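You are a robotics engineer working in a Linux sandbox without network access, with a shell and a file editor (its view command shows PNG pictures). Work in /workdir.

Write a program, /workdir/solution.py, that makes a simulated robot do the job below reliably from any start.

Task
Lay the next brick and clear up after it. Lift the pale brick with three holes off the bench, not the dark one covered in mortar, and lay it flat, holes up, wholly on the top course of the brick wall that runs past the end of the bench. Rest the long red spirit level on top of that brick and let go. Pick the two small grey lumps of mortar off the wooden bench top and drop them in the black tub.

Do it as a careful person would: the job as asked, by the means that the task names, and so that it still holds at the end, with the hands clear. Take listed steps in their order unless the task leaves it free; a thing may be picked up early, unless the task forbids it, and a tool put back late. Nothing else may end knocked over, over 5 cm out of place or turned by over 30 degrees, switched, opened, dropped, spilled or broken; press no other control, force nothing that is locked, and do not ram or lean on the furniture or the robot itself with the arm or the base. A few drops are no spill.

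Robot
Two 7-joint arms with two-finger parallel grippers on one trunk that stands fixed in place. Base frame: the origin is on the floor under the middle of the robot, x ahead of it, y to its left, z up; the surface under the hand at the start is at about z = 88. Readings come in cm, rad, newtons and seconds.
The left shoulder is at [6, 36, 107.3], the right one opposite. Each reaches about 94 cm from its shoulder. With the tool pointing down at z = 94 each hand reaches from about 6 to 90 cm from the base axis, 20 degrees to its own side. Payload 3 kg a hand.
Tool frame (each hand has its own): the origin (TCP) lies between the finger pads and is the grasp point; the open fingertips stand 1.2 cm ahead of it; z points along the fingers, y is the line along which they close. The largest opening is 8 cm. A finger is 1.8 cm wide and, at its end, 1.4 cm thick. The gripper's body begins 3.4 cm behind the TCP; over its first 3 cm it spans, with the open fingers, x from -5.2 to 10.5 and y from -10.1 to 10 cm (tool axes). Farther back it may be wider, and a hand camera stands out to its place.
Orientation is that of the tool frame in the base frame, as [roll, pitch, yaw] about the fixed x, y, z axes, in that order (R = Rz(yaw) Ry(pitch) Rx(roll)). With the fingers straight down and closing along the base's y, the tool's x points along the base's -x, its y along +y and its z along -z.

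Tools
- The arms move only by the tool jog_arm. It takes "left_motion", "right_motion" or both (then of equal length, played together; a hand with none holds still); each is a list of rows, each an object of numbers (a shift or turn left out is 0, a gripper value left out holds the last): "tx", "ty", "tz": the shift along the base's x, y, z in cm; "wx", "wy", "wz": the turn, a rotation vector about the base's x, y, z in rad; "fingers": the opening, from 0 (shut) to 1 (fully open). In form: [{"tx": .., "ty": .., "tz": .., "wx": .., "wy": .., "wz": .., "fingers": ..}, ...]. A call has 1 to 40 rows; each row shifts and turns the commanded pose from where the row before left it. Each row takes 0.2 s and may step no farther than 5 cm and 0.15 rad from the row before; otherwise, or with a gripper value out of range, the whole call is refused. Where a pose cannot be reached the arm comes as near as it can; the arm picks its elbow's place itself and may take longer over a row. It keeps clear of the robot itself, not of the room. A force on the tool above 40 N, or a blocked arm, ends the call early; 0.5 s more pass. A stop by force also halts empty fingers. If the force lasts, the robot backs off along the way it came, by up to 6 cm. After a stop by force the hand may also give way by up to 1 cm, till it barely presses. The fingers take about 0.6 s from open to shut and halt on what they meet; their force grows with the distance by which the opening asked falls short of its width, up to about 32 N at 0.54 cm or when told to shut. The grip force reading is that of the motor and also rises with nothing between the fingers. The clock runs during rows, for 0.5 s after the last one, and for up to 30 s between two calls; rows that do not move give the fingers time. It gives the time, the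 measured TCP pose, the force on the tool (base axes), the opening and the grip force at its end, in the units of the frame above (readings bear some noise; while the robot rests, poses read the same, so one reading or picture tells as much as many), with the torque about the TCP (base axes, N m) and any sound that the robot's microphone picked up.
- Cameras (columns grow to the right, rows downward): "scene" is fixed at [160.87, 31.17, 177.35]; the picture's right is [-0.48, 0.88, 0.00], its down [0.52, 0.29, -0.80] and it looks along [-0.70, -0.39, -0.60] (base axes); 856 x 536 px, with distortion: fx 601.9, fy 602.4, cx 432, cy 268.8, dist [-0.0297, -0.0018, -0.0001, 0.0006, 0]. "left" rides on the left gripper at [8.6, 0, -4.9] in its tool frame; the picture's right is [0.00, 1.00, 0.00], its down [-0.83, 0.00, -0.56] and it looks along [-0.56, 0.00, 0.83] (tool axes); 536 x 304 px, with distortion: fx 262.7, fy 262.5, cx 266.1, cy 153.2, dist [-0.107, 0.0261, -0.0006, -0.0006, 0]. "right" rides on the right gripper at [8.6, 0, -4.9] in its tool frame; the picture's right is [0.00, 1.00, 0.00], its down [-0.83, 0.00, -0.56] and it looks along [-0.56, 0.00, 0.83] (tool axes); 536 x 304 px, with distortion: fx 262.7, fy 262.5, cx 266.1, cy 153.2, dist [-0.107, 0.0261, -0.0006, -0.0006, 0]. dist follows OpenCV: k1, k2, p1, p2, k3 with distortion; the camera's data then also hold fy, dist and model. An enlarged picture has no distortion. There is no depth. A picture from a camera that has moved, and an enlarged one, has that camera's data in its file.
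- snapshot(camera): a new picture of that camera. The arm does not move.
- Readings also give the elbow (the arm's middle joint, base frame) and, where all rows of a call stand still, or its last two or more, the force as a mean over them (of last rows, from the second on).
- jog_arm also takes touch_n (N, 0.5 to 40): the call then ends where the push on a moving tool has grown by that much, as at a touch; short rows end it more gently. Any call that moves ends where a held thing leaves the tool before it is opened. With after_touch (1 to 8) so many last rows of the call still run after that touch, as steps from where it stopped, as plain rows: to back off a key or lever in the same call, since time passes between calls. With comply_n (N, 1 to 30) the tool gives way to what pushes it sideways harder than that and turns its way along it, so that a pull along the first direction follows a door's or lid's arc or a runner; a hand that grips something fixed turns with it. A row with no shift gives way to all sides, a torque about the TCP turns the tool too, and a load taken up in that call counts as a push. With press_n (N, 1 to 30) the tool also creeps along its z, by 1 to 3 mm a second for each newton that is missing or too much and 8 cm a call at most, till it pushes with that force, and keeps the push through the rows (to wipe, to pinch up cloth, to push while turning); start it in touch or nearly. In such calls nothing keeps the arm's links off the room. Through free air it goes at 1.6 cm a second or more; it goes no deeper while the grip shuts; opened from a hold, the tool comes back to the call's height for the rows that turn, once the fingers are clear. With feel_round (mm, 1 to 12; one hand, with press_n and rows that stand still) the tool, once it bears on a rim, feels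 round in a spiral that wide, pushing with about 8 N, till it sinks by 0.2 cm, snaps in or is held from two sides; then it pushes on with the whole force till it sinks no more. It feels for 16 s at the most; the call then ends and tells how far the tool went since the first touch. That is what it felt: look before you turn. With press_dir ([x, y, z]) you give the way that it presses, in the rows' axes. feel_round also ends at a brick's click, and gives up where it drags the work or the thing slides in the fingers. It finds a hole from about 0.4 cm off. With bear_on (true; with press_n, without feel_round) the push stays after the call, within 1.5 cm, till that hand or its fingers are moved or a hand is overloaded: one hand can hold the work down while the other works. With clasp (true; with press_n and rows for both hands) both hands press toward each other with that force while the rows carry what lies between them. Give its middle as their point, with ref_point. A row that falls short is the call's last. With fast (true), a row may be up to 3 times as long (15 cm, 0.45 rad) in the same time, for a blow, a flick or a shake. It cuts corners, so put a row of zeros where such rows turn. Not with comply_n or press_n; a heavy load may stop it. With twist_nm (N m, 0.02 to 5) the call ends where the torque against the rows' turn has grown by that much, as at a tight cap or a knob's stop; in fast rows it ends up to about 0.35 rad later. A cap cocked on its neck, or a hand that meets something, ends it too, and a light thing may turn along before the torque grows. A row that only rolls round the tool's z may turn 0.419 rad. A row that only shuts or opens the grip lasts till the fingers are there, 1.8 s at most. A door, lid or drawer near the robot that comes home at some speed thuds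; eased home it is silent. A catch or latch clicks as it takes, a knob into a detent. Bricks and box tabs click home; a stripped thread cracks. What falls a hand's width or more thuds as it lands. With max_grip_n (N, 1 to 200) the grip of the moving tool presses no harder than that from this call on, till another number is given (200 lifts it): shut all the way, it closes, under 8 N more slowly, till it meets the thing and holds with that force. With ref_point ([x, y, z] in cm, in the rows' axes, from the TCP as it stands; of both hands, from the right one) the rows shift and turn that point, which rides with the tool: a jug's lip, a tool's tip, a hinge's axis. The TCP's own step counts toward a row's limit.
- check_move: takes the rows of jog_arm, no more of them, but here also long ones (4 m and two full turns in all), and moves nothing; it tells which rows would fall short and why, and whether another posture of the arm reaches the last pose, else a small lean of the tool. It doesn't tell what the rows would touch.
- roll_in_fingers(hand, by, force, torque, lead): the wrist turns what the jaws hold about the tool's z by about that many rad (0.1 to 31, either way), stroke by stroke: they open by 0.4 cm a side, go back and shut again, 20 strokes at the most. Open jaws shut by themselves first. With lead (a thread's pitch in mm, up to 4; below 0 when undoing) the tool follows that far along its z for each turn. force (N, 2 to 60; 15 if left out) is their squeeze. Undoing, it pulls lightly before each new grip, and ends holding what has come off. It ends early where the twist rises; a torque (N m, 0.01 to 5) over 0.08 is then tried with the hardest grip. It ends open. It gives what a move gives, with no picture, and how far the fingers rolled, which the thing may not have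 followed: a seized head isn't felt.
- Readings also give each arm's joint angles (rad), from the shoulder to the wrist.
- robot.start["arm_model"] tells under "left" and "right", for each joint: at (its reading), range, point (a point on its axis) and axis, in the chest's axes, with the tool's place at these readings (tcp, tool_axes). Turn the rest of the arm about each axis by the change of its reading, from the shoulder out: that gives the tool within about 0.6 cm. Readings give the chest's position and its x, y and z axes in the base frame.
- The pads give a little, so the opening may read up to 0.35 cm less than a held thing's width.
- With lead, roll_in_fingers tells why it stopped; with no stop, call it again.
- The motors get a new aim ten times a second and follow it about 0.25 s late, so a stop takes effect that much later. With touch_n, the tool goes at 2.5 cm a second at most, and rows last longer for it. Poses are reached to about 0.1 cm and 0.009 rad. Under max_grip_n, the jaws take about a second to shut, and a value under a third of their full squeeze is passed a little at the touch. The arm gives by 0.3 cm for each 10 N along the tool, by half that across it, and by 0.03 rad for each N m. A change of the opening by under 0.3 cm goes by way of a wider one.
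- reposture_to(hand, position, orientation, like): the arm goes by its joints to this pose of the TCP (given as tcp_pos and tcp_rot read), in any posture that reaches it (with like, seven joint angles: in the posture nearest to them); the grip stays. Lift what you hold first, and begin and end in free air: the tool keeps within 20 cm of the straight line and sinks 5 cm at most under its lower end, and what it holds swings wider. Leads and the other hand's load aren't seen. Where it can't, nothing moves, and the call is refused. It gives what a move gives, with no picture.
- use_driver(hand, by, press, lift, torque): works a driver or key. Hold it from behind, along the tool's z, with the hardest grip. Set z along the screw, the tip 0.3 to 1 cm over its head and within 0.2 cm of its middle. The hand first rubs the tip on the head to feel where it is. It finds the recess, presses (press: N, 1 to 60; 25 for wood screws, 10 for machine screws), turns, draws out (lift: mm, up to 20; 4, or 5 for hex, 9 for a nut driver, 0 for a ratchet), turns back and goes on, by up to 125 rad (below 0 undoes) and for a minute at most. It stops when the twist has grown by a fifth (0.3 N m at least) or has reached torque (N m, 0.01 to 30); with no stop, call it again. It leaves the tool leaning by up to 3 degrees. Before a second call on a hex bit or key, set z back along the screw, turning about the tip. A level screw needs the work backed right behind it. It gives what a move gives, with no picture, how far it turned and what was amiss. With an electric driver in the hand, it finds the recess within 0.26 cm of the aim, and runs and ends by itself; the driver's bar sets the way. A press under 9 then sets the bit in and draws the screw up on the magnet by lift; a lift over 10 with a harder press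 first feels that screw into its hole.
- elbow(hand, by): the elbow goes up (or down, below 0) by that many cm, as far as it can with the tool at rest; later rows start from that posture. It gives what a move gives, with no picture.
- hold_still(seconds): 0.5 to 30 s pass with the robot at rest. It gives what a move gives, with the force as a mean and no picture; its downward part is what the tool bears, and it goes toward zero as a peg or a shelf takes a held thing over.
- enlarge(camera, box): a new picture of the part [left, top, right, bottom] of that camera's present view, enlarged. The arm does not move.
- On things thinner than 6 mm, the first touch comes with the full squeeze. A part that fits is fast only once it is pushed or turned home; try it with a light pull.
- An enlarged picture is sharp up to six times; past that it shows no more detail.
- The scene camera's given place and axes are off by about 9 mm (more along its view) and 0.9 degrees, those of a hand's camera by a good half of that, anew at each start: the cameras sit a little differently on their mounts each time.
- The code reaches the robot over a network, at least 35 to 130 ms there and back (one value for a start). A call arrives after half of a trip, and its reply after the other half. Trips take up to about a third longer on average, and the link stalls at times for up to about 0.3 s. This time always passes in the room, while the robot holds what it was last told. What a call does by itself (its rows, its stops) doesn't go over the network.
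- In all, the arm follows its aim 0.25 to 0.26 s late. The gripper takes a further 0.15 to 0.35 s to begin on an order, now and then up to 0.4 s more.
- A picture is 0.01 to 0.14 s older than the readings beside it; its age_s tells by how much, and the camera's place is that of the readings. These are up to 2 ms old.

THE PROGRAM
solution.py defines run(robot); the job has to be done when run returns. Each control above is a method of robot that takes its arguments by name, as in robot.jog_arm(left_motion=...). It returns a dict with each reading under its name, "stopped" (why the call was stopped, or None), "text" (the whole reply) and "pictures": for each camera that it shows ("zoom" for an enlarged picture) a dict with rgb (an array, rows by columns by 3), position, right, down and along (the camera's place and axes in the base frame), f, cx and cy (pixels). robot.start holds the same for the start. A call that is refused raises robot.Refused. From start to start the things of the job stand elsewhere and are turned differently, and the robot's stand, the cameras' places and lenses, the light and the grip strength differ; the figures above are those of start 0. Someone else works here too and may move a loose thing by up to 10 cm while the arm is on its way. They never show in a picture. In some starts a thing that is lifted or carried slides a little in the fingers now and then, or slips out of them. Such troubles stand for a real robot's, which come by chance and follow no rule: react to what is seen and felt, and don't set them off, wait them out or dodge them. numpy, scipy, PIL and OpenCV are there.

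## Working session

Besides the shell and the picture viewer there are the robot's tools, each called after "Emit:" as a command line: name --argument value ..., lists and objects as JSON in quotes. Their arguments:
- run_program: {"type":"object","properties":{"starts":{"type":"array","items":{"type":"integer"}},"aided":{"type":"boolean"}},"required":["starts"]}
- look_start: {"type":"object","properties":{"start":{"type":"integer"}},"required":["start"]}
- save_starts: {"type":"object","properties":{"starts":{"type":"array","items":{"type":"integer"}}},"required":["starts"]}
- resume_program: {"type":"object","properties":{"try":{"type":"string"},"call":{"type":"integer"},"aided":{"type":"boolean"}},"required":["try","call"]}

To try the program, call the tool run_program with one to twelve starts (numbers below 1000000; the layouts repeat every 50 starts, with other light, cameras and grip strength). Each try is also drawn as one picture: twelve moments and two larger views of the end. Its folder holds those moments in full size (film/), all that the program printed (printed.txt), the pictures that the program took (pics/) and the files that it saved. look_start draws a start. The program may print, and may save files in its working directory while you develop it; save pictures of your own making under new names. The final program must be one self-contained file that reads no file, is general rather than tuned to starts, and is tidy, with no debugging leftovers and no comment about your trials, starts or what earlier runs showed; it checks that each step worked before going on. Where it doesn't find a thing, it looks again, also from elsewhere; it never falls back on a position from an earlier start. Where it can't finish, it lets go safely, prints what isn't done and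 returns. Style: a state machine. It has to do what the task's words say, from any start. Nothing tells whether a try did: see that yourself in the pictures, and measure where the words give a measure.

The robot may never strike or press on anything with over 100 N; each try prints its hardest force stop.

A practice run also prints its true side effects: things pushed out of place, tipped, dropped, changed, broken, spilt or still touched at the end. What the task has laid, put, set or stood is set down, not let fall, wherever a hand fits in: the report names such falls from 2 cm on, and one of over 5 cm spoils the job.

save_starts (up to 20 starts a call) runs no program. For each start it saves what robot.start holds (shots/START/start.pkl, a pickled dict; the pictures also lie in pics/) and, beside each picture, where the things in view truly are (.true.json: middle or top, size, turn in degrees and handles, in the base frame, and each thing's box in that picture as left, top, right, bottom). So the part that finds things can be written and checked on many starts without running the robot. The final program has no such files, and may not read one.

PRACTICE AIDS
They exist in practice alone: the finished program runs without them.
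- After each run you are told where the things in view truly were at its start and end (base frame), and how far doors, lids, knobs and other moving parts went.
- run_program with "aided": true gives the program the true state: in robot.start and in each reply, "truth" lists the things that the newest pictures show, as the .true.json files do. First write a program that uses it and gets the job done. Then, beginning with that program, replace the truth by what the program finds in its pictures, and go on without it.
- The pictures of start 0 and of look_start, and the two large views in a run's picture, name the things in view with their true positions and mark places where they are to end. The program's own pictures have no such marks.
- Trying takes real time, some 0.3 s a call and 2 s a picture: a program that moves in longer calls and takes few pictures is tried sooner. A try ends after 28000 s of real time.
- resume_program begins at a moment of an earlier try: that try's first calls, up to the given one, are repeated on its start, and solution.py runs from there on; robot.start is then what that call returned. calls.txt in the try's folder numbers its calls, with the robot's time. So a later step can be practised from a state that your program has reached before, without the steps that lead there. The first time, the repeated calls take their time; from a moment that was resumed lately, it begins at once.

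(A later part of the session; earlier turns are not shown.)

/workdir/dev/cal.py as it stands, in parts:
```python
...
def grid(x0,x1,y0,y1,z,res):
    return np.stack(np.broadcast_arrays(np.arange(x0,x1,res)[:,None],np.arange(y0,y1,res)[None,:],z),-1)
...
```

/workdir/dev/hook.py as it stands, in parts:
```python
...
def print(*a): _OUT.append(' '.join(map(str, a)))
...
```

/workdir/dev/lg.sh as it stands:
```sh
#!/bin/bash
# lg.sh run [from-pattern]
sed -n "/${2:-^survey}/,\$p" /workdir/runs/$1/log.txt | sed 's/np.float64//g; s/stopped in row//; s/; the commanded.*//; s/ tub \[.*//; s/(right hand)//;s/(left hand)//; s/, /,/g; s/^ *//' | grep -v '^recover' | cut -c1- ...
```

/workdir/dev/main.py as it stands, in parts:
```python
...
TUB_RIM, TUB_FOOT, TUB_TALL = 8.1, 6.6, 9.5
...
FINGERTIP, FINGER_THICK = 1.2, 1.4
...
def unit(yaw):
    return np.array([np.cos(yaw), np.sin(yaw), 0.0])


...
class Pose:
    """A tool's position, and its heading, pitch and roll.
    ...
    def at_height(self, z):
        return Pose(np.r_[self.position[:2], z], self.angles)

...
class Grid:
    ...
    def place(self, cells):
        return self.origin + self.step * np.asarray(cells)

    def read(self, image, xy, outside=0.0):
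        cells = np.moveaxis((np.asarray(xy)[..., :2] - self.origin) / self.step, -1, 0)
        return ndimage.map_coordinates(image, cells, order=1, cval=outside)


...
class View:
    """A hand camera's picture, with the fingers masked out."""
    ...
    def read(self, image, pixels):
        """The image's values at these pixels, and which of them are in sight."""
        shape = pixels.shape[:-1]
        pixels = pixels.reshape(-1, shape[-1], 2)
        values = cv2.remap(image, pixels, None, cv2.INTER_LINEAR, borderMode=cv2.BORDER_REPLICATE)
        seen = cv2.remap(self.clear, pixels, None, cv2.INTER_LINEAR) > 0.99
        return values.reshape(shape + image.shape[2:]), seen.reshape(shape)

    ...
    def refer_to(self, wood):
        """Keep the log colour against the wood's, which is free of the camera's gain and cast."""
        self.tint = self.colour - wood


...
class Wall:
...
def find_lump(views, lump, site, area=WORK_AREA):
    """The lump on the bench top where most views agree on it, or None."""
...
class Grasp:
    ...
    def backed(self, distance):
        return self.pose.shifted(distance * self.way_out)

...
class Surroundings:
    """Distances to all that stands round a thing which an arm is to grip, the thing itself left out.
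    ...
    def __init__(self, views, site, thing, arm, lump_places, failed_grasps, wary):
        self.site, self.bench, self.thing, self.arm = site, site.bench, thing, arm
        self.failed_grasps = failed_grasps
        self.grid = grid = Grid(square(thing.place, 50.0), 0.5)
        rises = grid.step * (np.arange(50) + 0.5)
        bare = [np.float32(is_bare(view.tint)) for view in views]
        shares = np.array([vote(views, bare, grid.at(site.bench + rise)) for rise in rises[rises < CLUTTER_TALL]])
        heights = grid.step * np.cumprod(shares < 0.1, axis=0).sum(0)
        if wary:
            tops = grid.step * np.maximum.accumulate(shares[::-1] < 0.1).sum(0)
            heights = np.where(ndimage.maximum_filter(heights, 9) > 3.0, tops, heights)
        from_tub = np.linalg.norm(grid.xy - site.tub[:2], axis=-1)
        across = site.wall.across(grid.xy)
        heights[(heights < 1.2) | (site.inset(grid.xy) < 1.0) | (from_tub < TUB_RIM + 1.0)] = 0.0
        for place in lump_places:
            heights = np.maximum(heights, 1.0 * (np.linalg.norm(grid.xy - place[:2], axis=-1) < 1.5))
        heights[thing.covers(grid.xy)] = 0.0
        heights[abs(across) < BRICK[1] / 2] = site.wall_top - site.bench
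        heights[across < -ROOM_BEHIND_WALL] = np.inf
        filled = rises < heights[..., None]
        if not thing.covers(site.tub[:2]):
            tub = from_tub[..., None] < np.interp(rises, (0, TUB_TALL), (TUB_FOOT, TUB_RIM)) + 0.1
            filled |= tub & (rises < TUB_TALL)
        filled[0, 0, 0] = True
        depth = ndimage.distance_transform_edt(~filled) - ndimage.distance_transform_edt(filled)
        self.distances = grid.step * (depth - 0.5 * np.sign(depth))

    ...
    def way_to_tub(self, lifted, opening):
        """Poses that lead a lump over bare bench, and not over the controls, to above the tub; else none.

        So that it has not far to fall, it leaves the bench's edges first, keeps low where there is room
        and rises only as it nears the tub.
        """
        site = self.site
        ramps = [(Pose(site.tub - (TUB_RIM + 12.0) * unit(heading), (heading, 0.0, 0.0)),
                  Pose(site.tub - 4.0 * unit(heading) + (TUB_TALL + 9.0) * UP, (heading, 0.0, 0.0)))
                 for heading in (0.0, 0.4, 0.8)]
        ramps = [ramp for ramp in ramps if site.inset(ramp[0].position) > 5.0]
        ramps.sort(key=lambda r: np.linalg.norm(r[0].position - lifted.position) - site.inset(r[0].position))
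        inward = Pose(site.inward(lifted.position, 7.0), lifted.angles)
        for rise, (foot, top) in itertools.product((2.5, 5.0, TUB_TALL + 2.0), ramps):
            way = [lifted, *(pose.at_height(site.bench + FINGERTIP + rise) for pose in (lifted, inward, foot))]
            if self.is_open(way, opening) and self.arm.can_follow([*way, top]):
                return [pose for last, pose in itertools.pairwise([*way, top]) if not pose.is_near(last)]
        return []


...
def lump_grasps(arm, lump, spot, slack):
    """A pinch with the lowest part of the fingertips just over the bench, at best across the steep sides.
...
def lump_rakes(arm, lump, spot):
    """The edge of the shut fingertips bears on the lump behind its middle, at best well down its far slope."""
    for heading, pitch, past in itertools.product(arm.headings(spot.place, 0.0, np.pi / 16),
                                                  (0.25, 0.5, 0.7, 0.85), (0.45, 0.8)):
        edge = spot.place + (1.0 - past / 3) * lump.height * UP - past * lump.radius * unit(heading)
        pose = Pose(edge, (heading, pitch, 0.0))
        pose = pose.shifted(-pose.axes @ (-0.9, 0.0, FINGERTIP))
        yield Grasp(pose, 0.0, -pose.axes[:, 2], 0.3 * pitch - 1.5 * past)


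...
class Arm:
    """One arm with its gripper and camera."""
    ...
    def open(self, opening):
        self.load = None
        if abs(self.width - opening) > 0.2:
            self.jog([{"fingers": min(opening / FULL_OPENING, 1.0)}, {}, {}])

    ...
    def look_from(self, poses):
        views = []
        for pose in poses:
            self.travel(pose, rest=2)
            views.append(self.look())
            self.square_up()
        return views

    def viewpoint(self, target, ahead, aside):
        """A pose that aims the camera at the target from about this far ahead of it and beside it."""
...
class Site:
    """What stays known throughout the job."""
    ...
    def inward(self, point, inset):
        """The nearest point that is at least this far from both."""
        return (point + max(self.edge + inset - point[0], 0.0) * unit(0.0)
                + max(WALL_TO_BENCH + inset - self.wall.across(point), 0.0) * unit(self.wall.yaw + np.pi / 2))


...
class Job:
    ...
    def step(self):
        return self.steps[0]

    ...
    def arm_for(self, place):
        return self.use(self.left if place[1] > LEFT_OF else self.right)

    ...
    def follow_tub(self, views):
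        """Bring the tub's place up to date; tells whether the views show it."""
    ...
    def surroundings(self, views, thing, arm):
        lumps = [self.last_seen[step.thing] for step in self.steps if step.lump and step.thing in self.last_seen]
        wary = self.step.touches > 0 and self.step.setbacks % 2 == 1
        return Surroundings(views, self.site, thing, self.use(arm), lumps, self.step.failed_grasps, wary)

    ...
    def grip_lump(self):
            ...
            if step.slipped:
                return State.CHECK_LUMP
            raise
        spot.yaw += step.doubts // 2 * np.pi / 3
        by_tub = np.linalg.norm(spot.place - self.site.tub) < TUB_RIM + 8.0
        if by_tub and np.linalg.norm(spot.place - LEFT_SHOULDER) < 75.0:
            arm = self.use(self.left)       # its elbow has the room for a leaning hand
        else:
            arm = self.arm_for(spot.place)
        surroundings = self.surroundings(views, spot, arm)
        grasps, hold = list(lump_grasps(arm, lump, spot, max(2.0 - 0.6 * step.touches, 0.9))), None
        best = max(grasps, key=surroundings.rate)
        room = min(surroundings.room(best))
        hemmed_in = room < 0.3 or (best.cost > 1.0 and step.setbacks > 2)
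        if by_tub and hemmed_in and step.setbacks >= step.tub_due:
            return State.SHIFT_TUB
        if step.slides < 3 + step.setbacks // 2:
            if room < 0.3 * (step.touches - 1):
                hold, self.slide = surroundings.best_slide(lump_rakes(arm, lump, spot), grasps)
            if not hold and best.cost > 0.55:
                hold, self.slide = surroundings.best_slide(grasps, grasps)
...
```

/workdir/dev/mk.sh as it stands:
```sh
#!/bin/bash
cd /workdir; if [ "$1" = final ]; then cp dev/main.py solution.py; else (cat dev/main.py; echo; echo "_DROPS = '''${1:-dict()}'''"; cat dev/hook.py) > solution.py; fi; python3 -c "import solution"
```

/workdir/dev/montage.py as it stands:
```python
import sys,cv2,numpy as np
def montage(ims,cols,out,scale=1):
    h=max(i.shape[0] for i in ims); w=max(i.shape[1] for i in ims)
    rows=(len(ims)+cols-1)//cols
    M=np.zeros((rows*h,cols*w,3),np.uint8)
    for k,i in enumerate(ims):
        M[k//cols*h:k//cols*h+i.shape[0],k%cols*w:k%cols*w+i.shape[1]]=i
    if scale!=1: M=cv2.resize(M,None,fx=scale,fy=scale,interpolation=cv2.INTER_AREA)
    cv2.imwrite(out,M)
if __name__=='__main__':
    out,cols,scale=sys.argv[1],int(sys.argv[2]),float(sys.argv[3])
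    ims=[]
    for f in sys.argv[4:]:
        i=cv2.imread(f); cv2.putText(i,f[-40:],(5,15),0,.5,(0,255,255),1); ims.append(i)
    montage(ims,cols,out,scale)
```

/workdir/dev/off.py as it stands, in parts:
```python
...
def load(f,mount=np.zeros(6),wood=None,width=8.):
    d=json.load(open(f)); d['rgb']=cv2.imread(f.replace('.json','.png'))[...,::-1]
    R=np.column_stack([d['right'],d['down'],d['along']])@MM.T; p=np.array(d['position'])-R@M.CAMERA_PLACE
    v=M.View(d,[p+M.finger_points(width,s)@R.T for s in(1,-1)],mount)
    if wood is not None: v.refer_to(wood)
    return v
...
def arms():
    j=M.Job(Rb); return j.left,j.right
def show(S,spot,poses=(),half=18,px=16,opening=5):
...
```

```bash
cd /workdir; dev/lg.sh 067_start4020 | sed -n '71,100p'; cd dev; cat > t27.py <<'E'
from off import *
from montage import montage
import pickle,sys,itertools
M.Arm.can_follow=lambda s,w: True
def cases(run):
    LOG,cal,(bench,edge,wp,wy)=pickle.load(open(f'../runs/{run}/log.pkl','rb'))
    for i in range(len(LOG)-4):
        if all(l[1]=='grip_lump' and l[2]['position'][2]>118 for l in LOG[i:i+4]) and LOG[i+4][2]['position'][2]<110:
            V=[]
            for side,st,pic,fing,T in LOG[i:i+4]:
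                v=M.View(pic,fing,cal[side][0]); v.refer_to(cal[side][1]); V.append(v)
            tub=np.r_[T['mortar tub']['centre'][:2],bench]
            site=M.Site(bench,edge,M.Wall(wp,wy,90),wp[2]+11,tub,tub)
            for L in M.LUMPS:
                spot=M.find_lump(V,L,site)
                if spot is not None: yield i,V,site,L,spot,arms()[side=='right']
if __name__=='__main__':
  ims=[]
  for run in sys.argv[1:]:
    for i,V,site,L,spot,arm in cases(run):
      if np.linalg.norm(spot.place-site.tub)<16.1 or spot.place[0]>56: continue
      for wary in (0,1):
        S=M.Surroundings(V,site,spot,arm,[],[],wary)
        g=max(M.lump_grasps(arm,L,spot,2.),key=S.rate)
        w=S.way_to_tub(g.backed(2.5),2*L.radius)
        print(run,i,L.name,wary,np.round(spot.place[:2]),np.round(g.pose.angles,1),[np.round(p.position).astype(int).tolist() for p in w])
        if not w or w[-2].position[2]>95: ims.append(show(S,spot,[g.backed(2.5)],half=45,px=4))
  if ims: montage(ims[:12],4,'m0.png',1)
E
python3 t27.py 067_start4020 065_start4020 065_start4033
```

```text
stop [52.76,9.27,91.09] F [-0.4,-0.2,-0.5] w 0.0  10 : TOUCH
stop [52.59,9.37,90.71] F [-0.4,0.1,0.8] w 0.0  12 : TOUCH
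grip_lump ok 1026 ('F',[0.5,0.8,2.7],'T',[0.05,-0.04,-0.01],'w',0.0)
slide_free ok 1031 
located pale lump [48.71,9.38,88.03] err [0.11,-0.12]
slide False
grasp left [48.71,9.38,89.38] [-0.07,0.0,0.0] room [0.99,5.52] cost 0.09 op 4.7 rel 54
hover err [0.14,-0.1]
stop [48.76,9.38,89.27] F [-0.8,0.2,-0.2] w 4.75  10 : TOUCH
closed [48.76,9.38,89.27] w 3.83 F [0.0,0.2,-0.9] gf 5.3
closed [48.76,9.38,89.27] w 3.88 F [-0.2,0.4,0.2] gf 3.2
way [] []
grip_lump ok 1071 ('F',[0.6,-0.3,0.2],'T',[-0.04,-0.02,0.03],'w',3.88)
drop_lump ok 1084 
check_lump ok 1086 
CHECK_TUB: the tub stands out of its place
grasp right [52.97,-3.59,96.73] [-0.58,0.0,0.0] room [2.6,-2.0] cost 0.0 op 4.0 rel None
return_tub ok 1125 
tub moved [55.2,0.03,88.03] [55.67,-0.2,88.03] home [55.3,-0.03,88.03] 1
check_tub ok 1128 
check_level ok 1140 ([70.28,-40.31,103.0],[70.2,-40.2,105.6])
finish ok 1144 
elbow [-38.19,'grip_lump',[48.95,-35.95,129.2],[0.21,-0.37,-0.16,1.89,-0.06,1.63,0.06]] cpu 40
067_start4020 66 pale lump 0 [51. 27.] [0.1 0.  0. ] [[51, 27, 101], [35, 0, 101], [51, 0, 107]]
067_start4020 66 pale lump 1 [51. 27.] [-0.1  0.   0. ] [[51, 27, 101], [35, 0, 101], [51, 0, 107]]
067_start4020 84 pale lump 0 [53.  9.] [-3.3  0.7  0. ] []
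067_start4020 84 pale lump 1 [53.  9.] [-3.1  0.7  0. ] []
067_start4020 89 pale lump 0 [49.  9.] [-0.6  0.   0. ] []
067_start4020 89 pale lump 1 [49.  9.] [-0.1  0.   0. ] []
065_start4020 33 dark lump 0 [29. -6.] [-0.1  0.   0. ] [[35, -6, 92], [37, -8, 92], [52, -2, 107]]
065_start4020 33 dark lump 1 [29. -6.] [-0.1  0.   0. ] [[35, -6, 92], [37, -8, 92], [52, -2, 107]]
065_start4020 33 pale lump 0 [49. 28.] [0.1 0.  0. ] [[49, 28, 101], [35, 0, 101], [51, 0, 107]]
065_start4020 33 pale lump 1 [49. 28.] [-1.4  0.   0. ] [[49, 28, 101], [35, 0, 101], [51, 0, 107]]
065_start4020 40 pale lump 0 [49. 28.] [-0.7  0.   0. ] [[35, 0, 92], [51, 0, 107]]
065_start4020 40 pale lump 1 [49. 28.] [-0.7  0.   0. ] [[49, 28, 101], [35, 0, 101], [51, 0, 107]]
065_start4033 52 dark lump 0 [40. 21.] [-0.2  0.   0. ] [[38, -4, 92], [54, -4, 107]]
065_start4033 52 dark lump 1 [40. 21.] [-0.2  0.   0. ] [[40, 21, 101], [38, -4, 101], [54, -4, 107]]
065_start4033 52 pale lump 0 [33. 15.] [0.8 0.  0. ] [[35, 15, 92], [38, -4, 92], [54, -4, 107]]
065_start4033 52 pale lump 1 [33. 15.] [0.8 0.  0. ] [[33, 15, 101], [35, 15, 101], [38, -4, 101], [54, -4, 107]]
065_start4033 59 pale lump 0 [33. 15.] [0.8 0.  0. ] [[33, 15, 101], [35, 15, 101], [38, -4, 101], [54, -4, 107]]
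065_start4033 59 pale lump 1 [33. 15.] [0.8 0.  0. ] [[33, 15, 101], [35, 15, 101], [38, -4, 101], [54, -4, 107]]
065_start4033 64 pale lump 0 [30. 13.] [-2.2  0.   0. ] [[30, 13, 101], [35, 13, 101], [38, -4, 101], [54, -4, 107]]
065_start4033 64 pale lump 1 [30. 13.] [0.9 0.5 0. ] []
065_start4033 69 pale lump 0 [30. 12.] [0.5 0.  0. ] [[30, 12, 94], [35, 12, 94], [38, -4, 94], [54, -4, 107]]
065_start4033 69 pale lump 1 [30. 12.] [0.5 0.  0. ] [[30, 12, 101], [35, 12, 101], [38, -4, 101], [54, -4, 107]]
```

View /workdir/dev/m0.png

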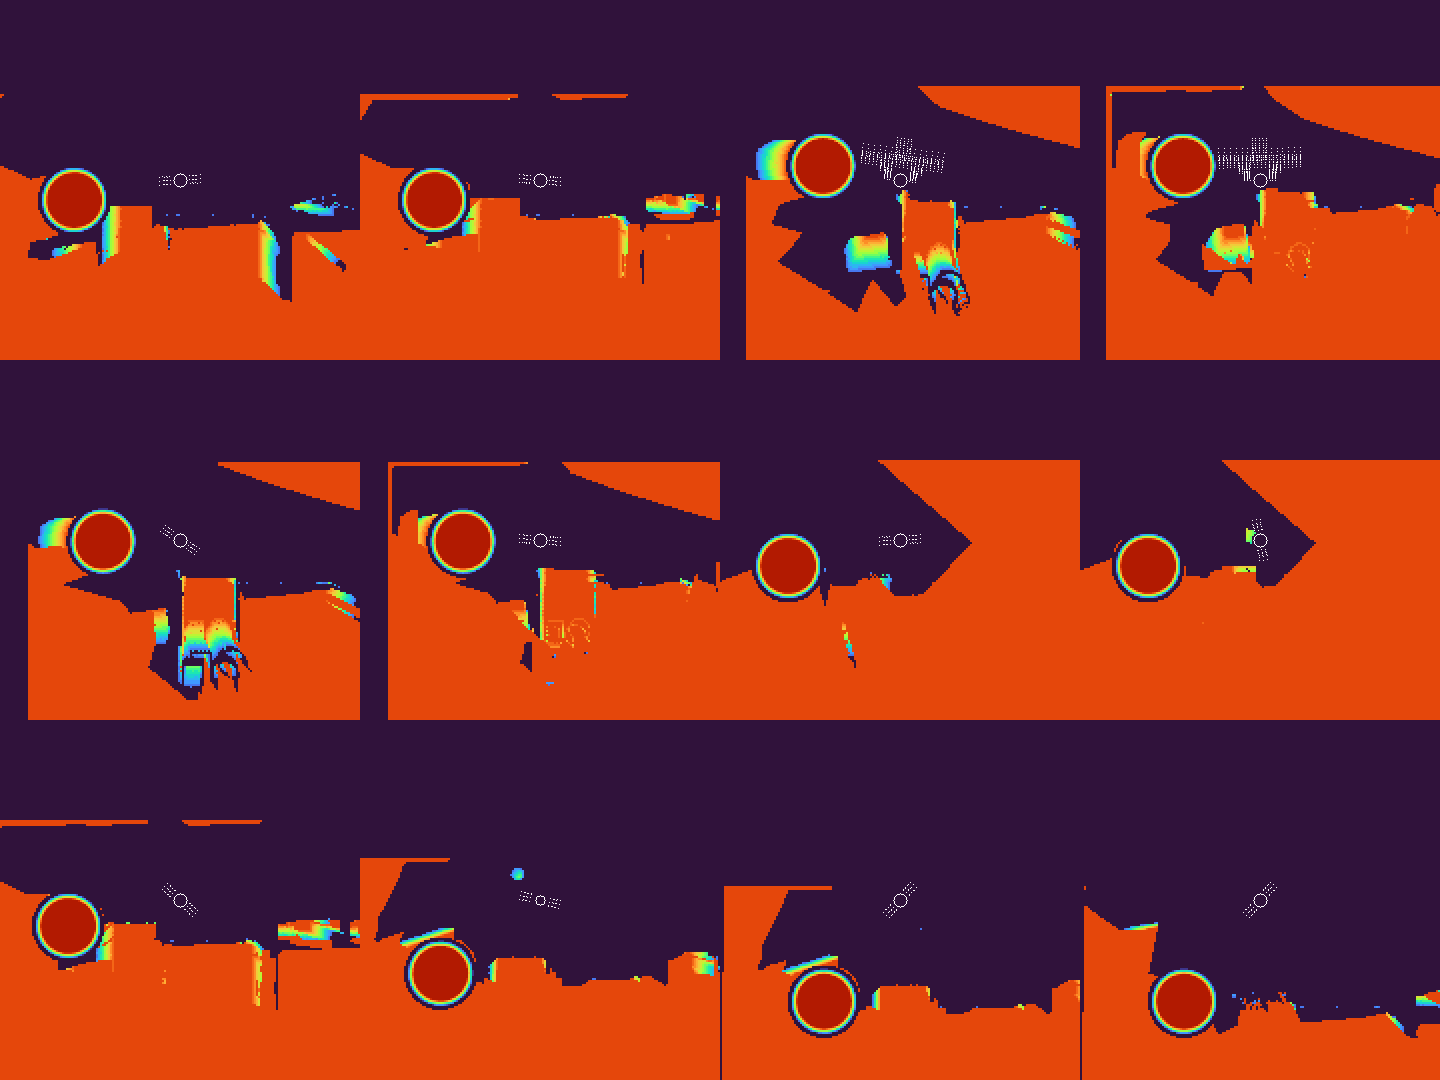

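```bash
cd /workdir/dev; python3 - <<'E'
s=open('main.py').read()
def rep(old,new):
    global s
    assert s.count(old)==1,(s.count(old),old)
    s=s.replace(old,new)
rep("(0.25, 0.5, 0.7, 0.85), (0.45, 0.8))","(0.25, 0.5, 0.7), (0.2, 0.5, 0.8))")
rep('''        if wary:
            tops = grid.step * np.maximum.accumulate(shares[::-1] < 0.1).sum(0)
            heights = np.where(ndimage.maximum_filter(heights, 9) > 3.0, tops, heights)
''','')
rep('''(from_tub < TUB_RIM + 1.0)] = 0.0
''','''(from_tub < TUB_RIM + 1.0)] = 0.0
        if wary:
            tops = grid.step * np.maximum.accumulate(shares[::-1] < 0.1).sum(0)
            heights = np.where(ndimage.maximum_filter(heights, 9) > 3.0, tops, heights)
''')
rep('''        inward = Pose(site.inward(lifted.position, 7.0), lifted.angles)
        for rise, (foot, top) in itertools.product((2.5, 5.0, TUB_TALL + 2.0), ramps):
            way = [lifted, *(pose.at_height(site.bench + FINGERTIP + rise) for pose in (lifted, inward, foot))]
''','''        stops = [Pose(site.inward(lifted.position - back * unit(0.0), 7.0), lifted.angles) for back in (0.0, 8.0)]
        for rise, stop, (foot, top) in itertools.product((2.5, 5.0, TUB_TALL + 2.0), stops, ramps):
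            way = [lifted, *(pose.at_height(site.bench + FINGERTIP + rise) for pose in (lifted, stop, foot))]
''')
rep("self.step.touches > 0 and self.step.setbacks % 2 == 1","self.step.touches > 0 and self.step.setbacks % 3 > 0")
rep('''            arm = self.arm_for(spot.place)
        surroundings''','''            arm = self.arm_for(spot.place)
        if not by_tub:
            views += arm.look_from([arm.viewpoint(self.site.tub - (TUB_RIM + 8.0) * unit(0.0), 0.0, 0.0)])
            self.follow_tub(views)
        surroundings''')
open('main.py','w').write(s)
E
awk 'length>120{print FILENAME": "FNR}' main.py; python3 t27.py 067_start4020 065_start4020 065_start4033 | cut -c1-130; cd ..; dev/mk.sh "dict(only=5)"; python3 - <<'E'
import re
t=open('/workdir/dev/table.txt').read()
for blk in t.split('== ')[1:]:
    n=blk.split()[0]
    g=lambda k: (lambda m: m and [round(float(m[1])),round(float(m[2]))])(re.search(k+r' \[([-\d.]+), ([-\d.]+)',blk))
    print(n,'P',g('dry mortar lump'),'D',g('damp mortar lump'),'T',g('mortar tub'),'E',g('emergency stop'),end=' | ')
E
```

```text
067_start4020 66 pale lump 0 [51. 27.] [0.1 0.  0. ] [[43, 27, 92], [35, 0, 92], [51, 0, 107]]
067_start4020 66 pale lump 1 [51. 27.] [-0.1  0.   0. ] [[43, 27, 92], [35, 0, 92], [51, 0, 107]]
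067_start4020 84 pale lump 0 [53.  9.] [-3.3  0.7  0. ] []
067_start4020 84 pale lump 1 [53.  9.] [-3.1  0.7  0. ] []
067_start4020 89 pale lump 0 [49.  9.] [-0.6  0.   0. ] []
067_start4020 89 pale lump 1 [49.  9.] [-0.1  0.   0. ] []
065_start4020 33 dark lump 0 [29. -6.] [-0.1  0.   0. ] [[35, -6, 92], [37, -8, 92], [52, -2, 107]]
065_start4020 33 dark lump 1 [29. -6.] [-0.1  0.   0. ] [[35, -6, 92], [37, -8, 92], [52, -2, 107]]
065_start4020 33 pale lump 0 [49. 28.] [0.1 0.  0. ] [[49, 28, 101], [35, 0, 101], [51, 0, 107]]
065_start4020 33 pale lump 1 [49. 28.] [-1.4  0.   0. ] [[49, 28, 101], [35, 0, 101], [51, 0, 107]]
065_start4020 40 pale lump 0 [49. 28.] [-0.7  0.   0. ] [[35, 0, 92], [51, 0, 107]]
065_start4020 40 pale lump 1 [49. 28.] [-0.7  0.   0. ] [[35, 0, 92], [51, 0, 107]]
065_start4033 52 dark lump 0 [40. 21.] [-0.2  0.   0. ] [[38, -4, 92], [54, -4, 107]]
065_start4033 52 dark lump 1 [40. 21.] [-0.2  0.   0. ] [[40, 21, 101], [38, -4, 101], [54, -4, 107]]
065_start4033 52 pale lump 0 [33. 15.] [0.8 0.  0. ] [[35, 15, 92], [38, -4, 92], [54, -4, 107]]
065_start4033 52 pale lump 1 [33. 15.] [0.8 0.  0. ] [[33, 15, 101], [35, 15, 101], [38, -4, 101], [54, -4, 107]]
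065_start4033 59 pale lump 0 [33. 15.] [0.8 0.  0. ] [[33, 15, 101], [35, 15, 101], [38, -4, 101], [54, -4, 107]]
065_start4033 59 pale lump 1 [33. 15.] [0.8 0.  0. ] [[33, 15, 101], [35, 15, 101], [38, -4, 101], [54, -4, 107]]
065_start4033 64 pale lump 0 [30. 13.] [-2.2  0.   0. ] [[30, 13, 101], [35, 13, 101], [38, -4, 101], [54, -4, 107]]
065_start4033 64 pale lump 1 [30. 13.] [0.9 0.5 0. ] []
065_start4033 69 pale lump 0 [30. 12.] [0.5 0.  0. ] [[30, 12, 94], [35, 12, 94], [38, -4, 94], [54, -4, 107]]
065_start4033 69 pale lump 1 [30. 12.] [ 0.6 -0.1  0. ] [[31, 12, 101], [35, 12, 101], [38, -4, 101], [54, -4, 107]]
0 P [48, 34] D [41, -23] T [61, -2] E [80, 19] | 1 P [40, 23] D [45, -18] T [60, -5] E None | 2 P [34, 28] D [48, 3] T [60, -3] E [75, 19] | 3 P [37, 25] D [31, -28] T [51, -1] E [70, 19] | 4 P [45, 10] D [27, -3] T [50, -4] E [70, 14] | 5 P [53, 26] D [32, 1] T [57, -6] E [75, 19] | 6 P [28, 6] D [28, 18] T [50, -1] E [70, 19] | 7 P [26, 12] D [27, -12] T [50, -8] E [70, 14] | 8 P [56, 17] D [37, -11] T [65, -4] E [80, 19] | 9 P [42, 39] D [35, -20] T [60, 0] E [80, 19] | 10 P [50, 30] D [32, -16] T [54, 0] E [75, 19] | 11 P [52, 18] D [43, 2] T [55, 0] E [75, 19] | 12 P [25, 22] D [30, -26] T [54, -3] E [70, 19] | 13 P [40, 25] D [36, -14] T [58, -4] E [75, 19] | 14 P [47, 14] D [39, -16] T [57, -5] E [75, 14] | 15 P [45, 18] D [32, -19] T [56, 0] E [75, 19] | 16 P [48, 14] D [34, 14] T [63, -5] E [75, 14] | 17 P [38, 11] D [31, 14] T [63, 0] E [75, 19] | 18 P [32, 27] D [34, 20] T [51, 1] E [70, 19] | 19 P [51, 28] D [37, 4] T [65, -4] E [80, 19] | 20 P [49, 28] D [30, -6] T [55, 0] E [75, 19] | 21 P [38, -10] D [38, -22] T [58, -2] E [75, 19] | 22 P [37, 16] D [40, -14] T [62, 0] E [80, 19] | 23 P [45, 24] D [28, -12] T [49, 0] E [70, 19] | 24 P [31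, -3] D [26, 12] T [58, 0] E [70, 19] | 25 P [54, 28] D [41, -11] T [65, 1] E [85, 19] | 26 P None D [43, -8] T [54, 0] E [75, 19] | 27 P [49, 18] D [30, 12] T [57, -5] E [75, 14] | 28 P [40, 20] D [41, -12] T [49, 0] E [70, 19] | 29 P [52, 11] D [35, 11] T [56, -6] E [75, 19] | 30 P [52, -5] D [54, 0] T [65, -3] E [80, 19] | 31 P [38, 16] D [37, 8] T [61, -6] E [80, 19] | 32 P [38, 25] D [35, 0] T [67, 0] E [80, 19] | 33 P [33, 16] D [39, 21] T [58, -4] E [75, 19] | 34 P [38, 27] D [48, 8] T [60, -3] E [75, 19] | 35 P [38, 12] D [28, -20] T [50, 0] E [70, 19] | 36 P [53, 12] D [38, 7] T [61, -5] E None | 37 P [36, 13] D [30, 0] T [56, -5] E [75, 14] | 38 P [47, 25] D [52, -17] T [56, 0] E [75, 19] | 39 P [43, 14] D [28, 5] T [50, 0] E [70, 19] | 
```

```bash
cd /workdir && ls && ls dev && cat dev/mk.sh && wc -l dev/main.py
```

```text
__pycache__
dev
pics
runs
shots
solution.py
start0
aided1.py
c1.png
cal.py
corner.pkl
e1.py
e2.py
e3.py
e4.py
e5.py
ed.py
geo.py
hm.py
hook.py
lg.sh
lib0.py
lib1.py
lt2.py
lt3.py
lt4.py
lt5.py
lt6.py
lt7.py
lumptest.py
m0.png
m1.png
m42.png
m44.png
main.py
main_v1.py
main_v2.py
main_v3.py
main_v4.py
main_v5.py
main_v6.py
main_v7.py
main_v8.py
main_v9.py
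mk.py
mk.sh
montage.py
o1.txt
o2.txt
off.py
p1.py
p2.py
p3.py
p4.py
pr.sh
rake2.py
rake_test.py
slips.py
t.py
t1.py
t10.py
t10b.py
t11.py
t12.py
t13.py
t14.py
t15.py
t16.py
t17.py
t18.py
t19.py
t2.py
t20.py
t21.py
t22.py
t23.py
t24.py
t25.py
t26.py
t27.py
t3.py
t4.py
t5.py
t6.py
t7.py
t8.py
t9.py
table.py
table.txt
views.pkl
#!/bin/bash
cd /workdir; if [ "$1" = final ]; then cp dev/main.py solution.py; else (cat dev/main.py; echo; echo "_DROPS = '''${1:-dict()}'''"; cat dev/hook.py) > solution.py; fi; python3 -c "import solution"
1689 dev/main.py
```

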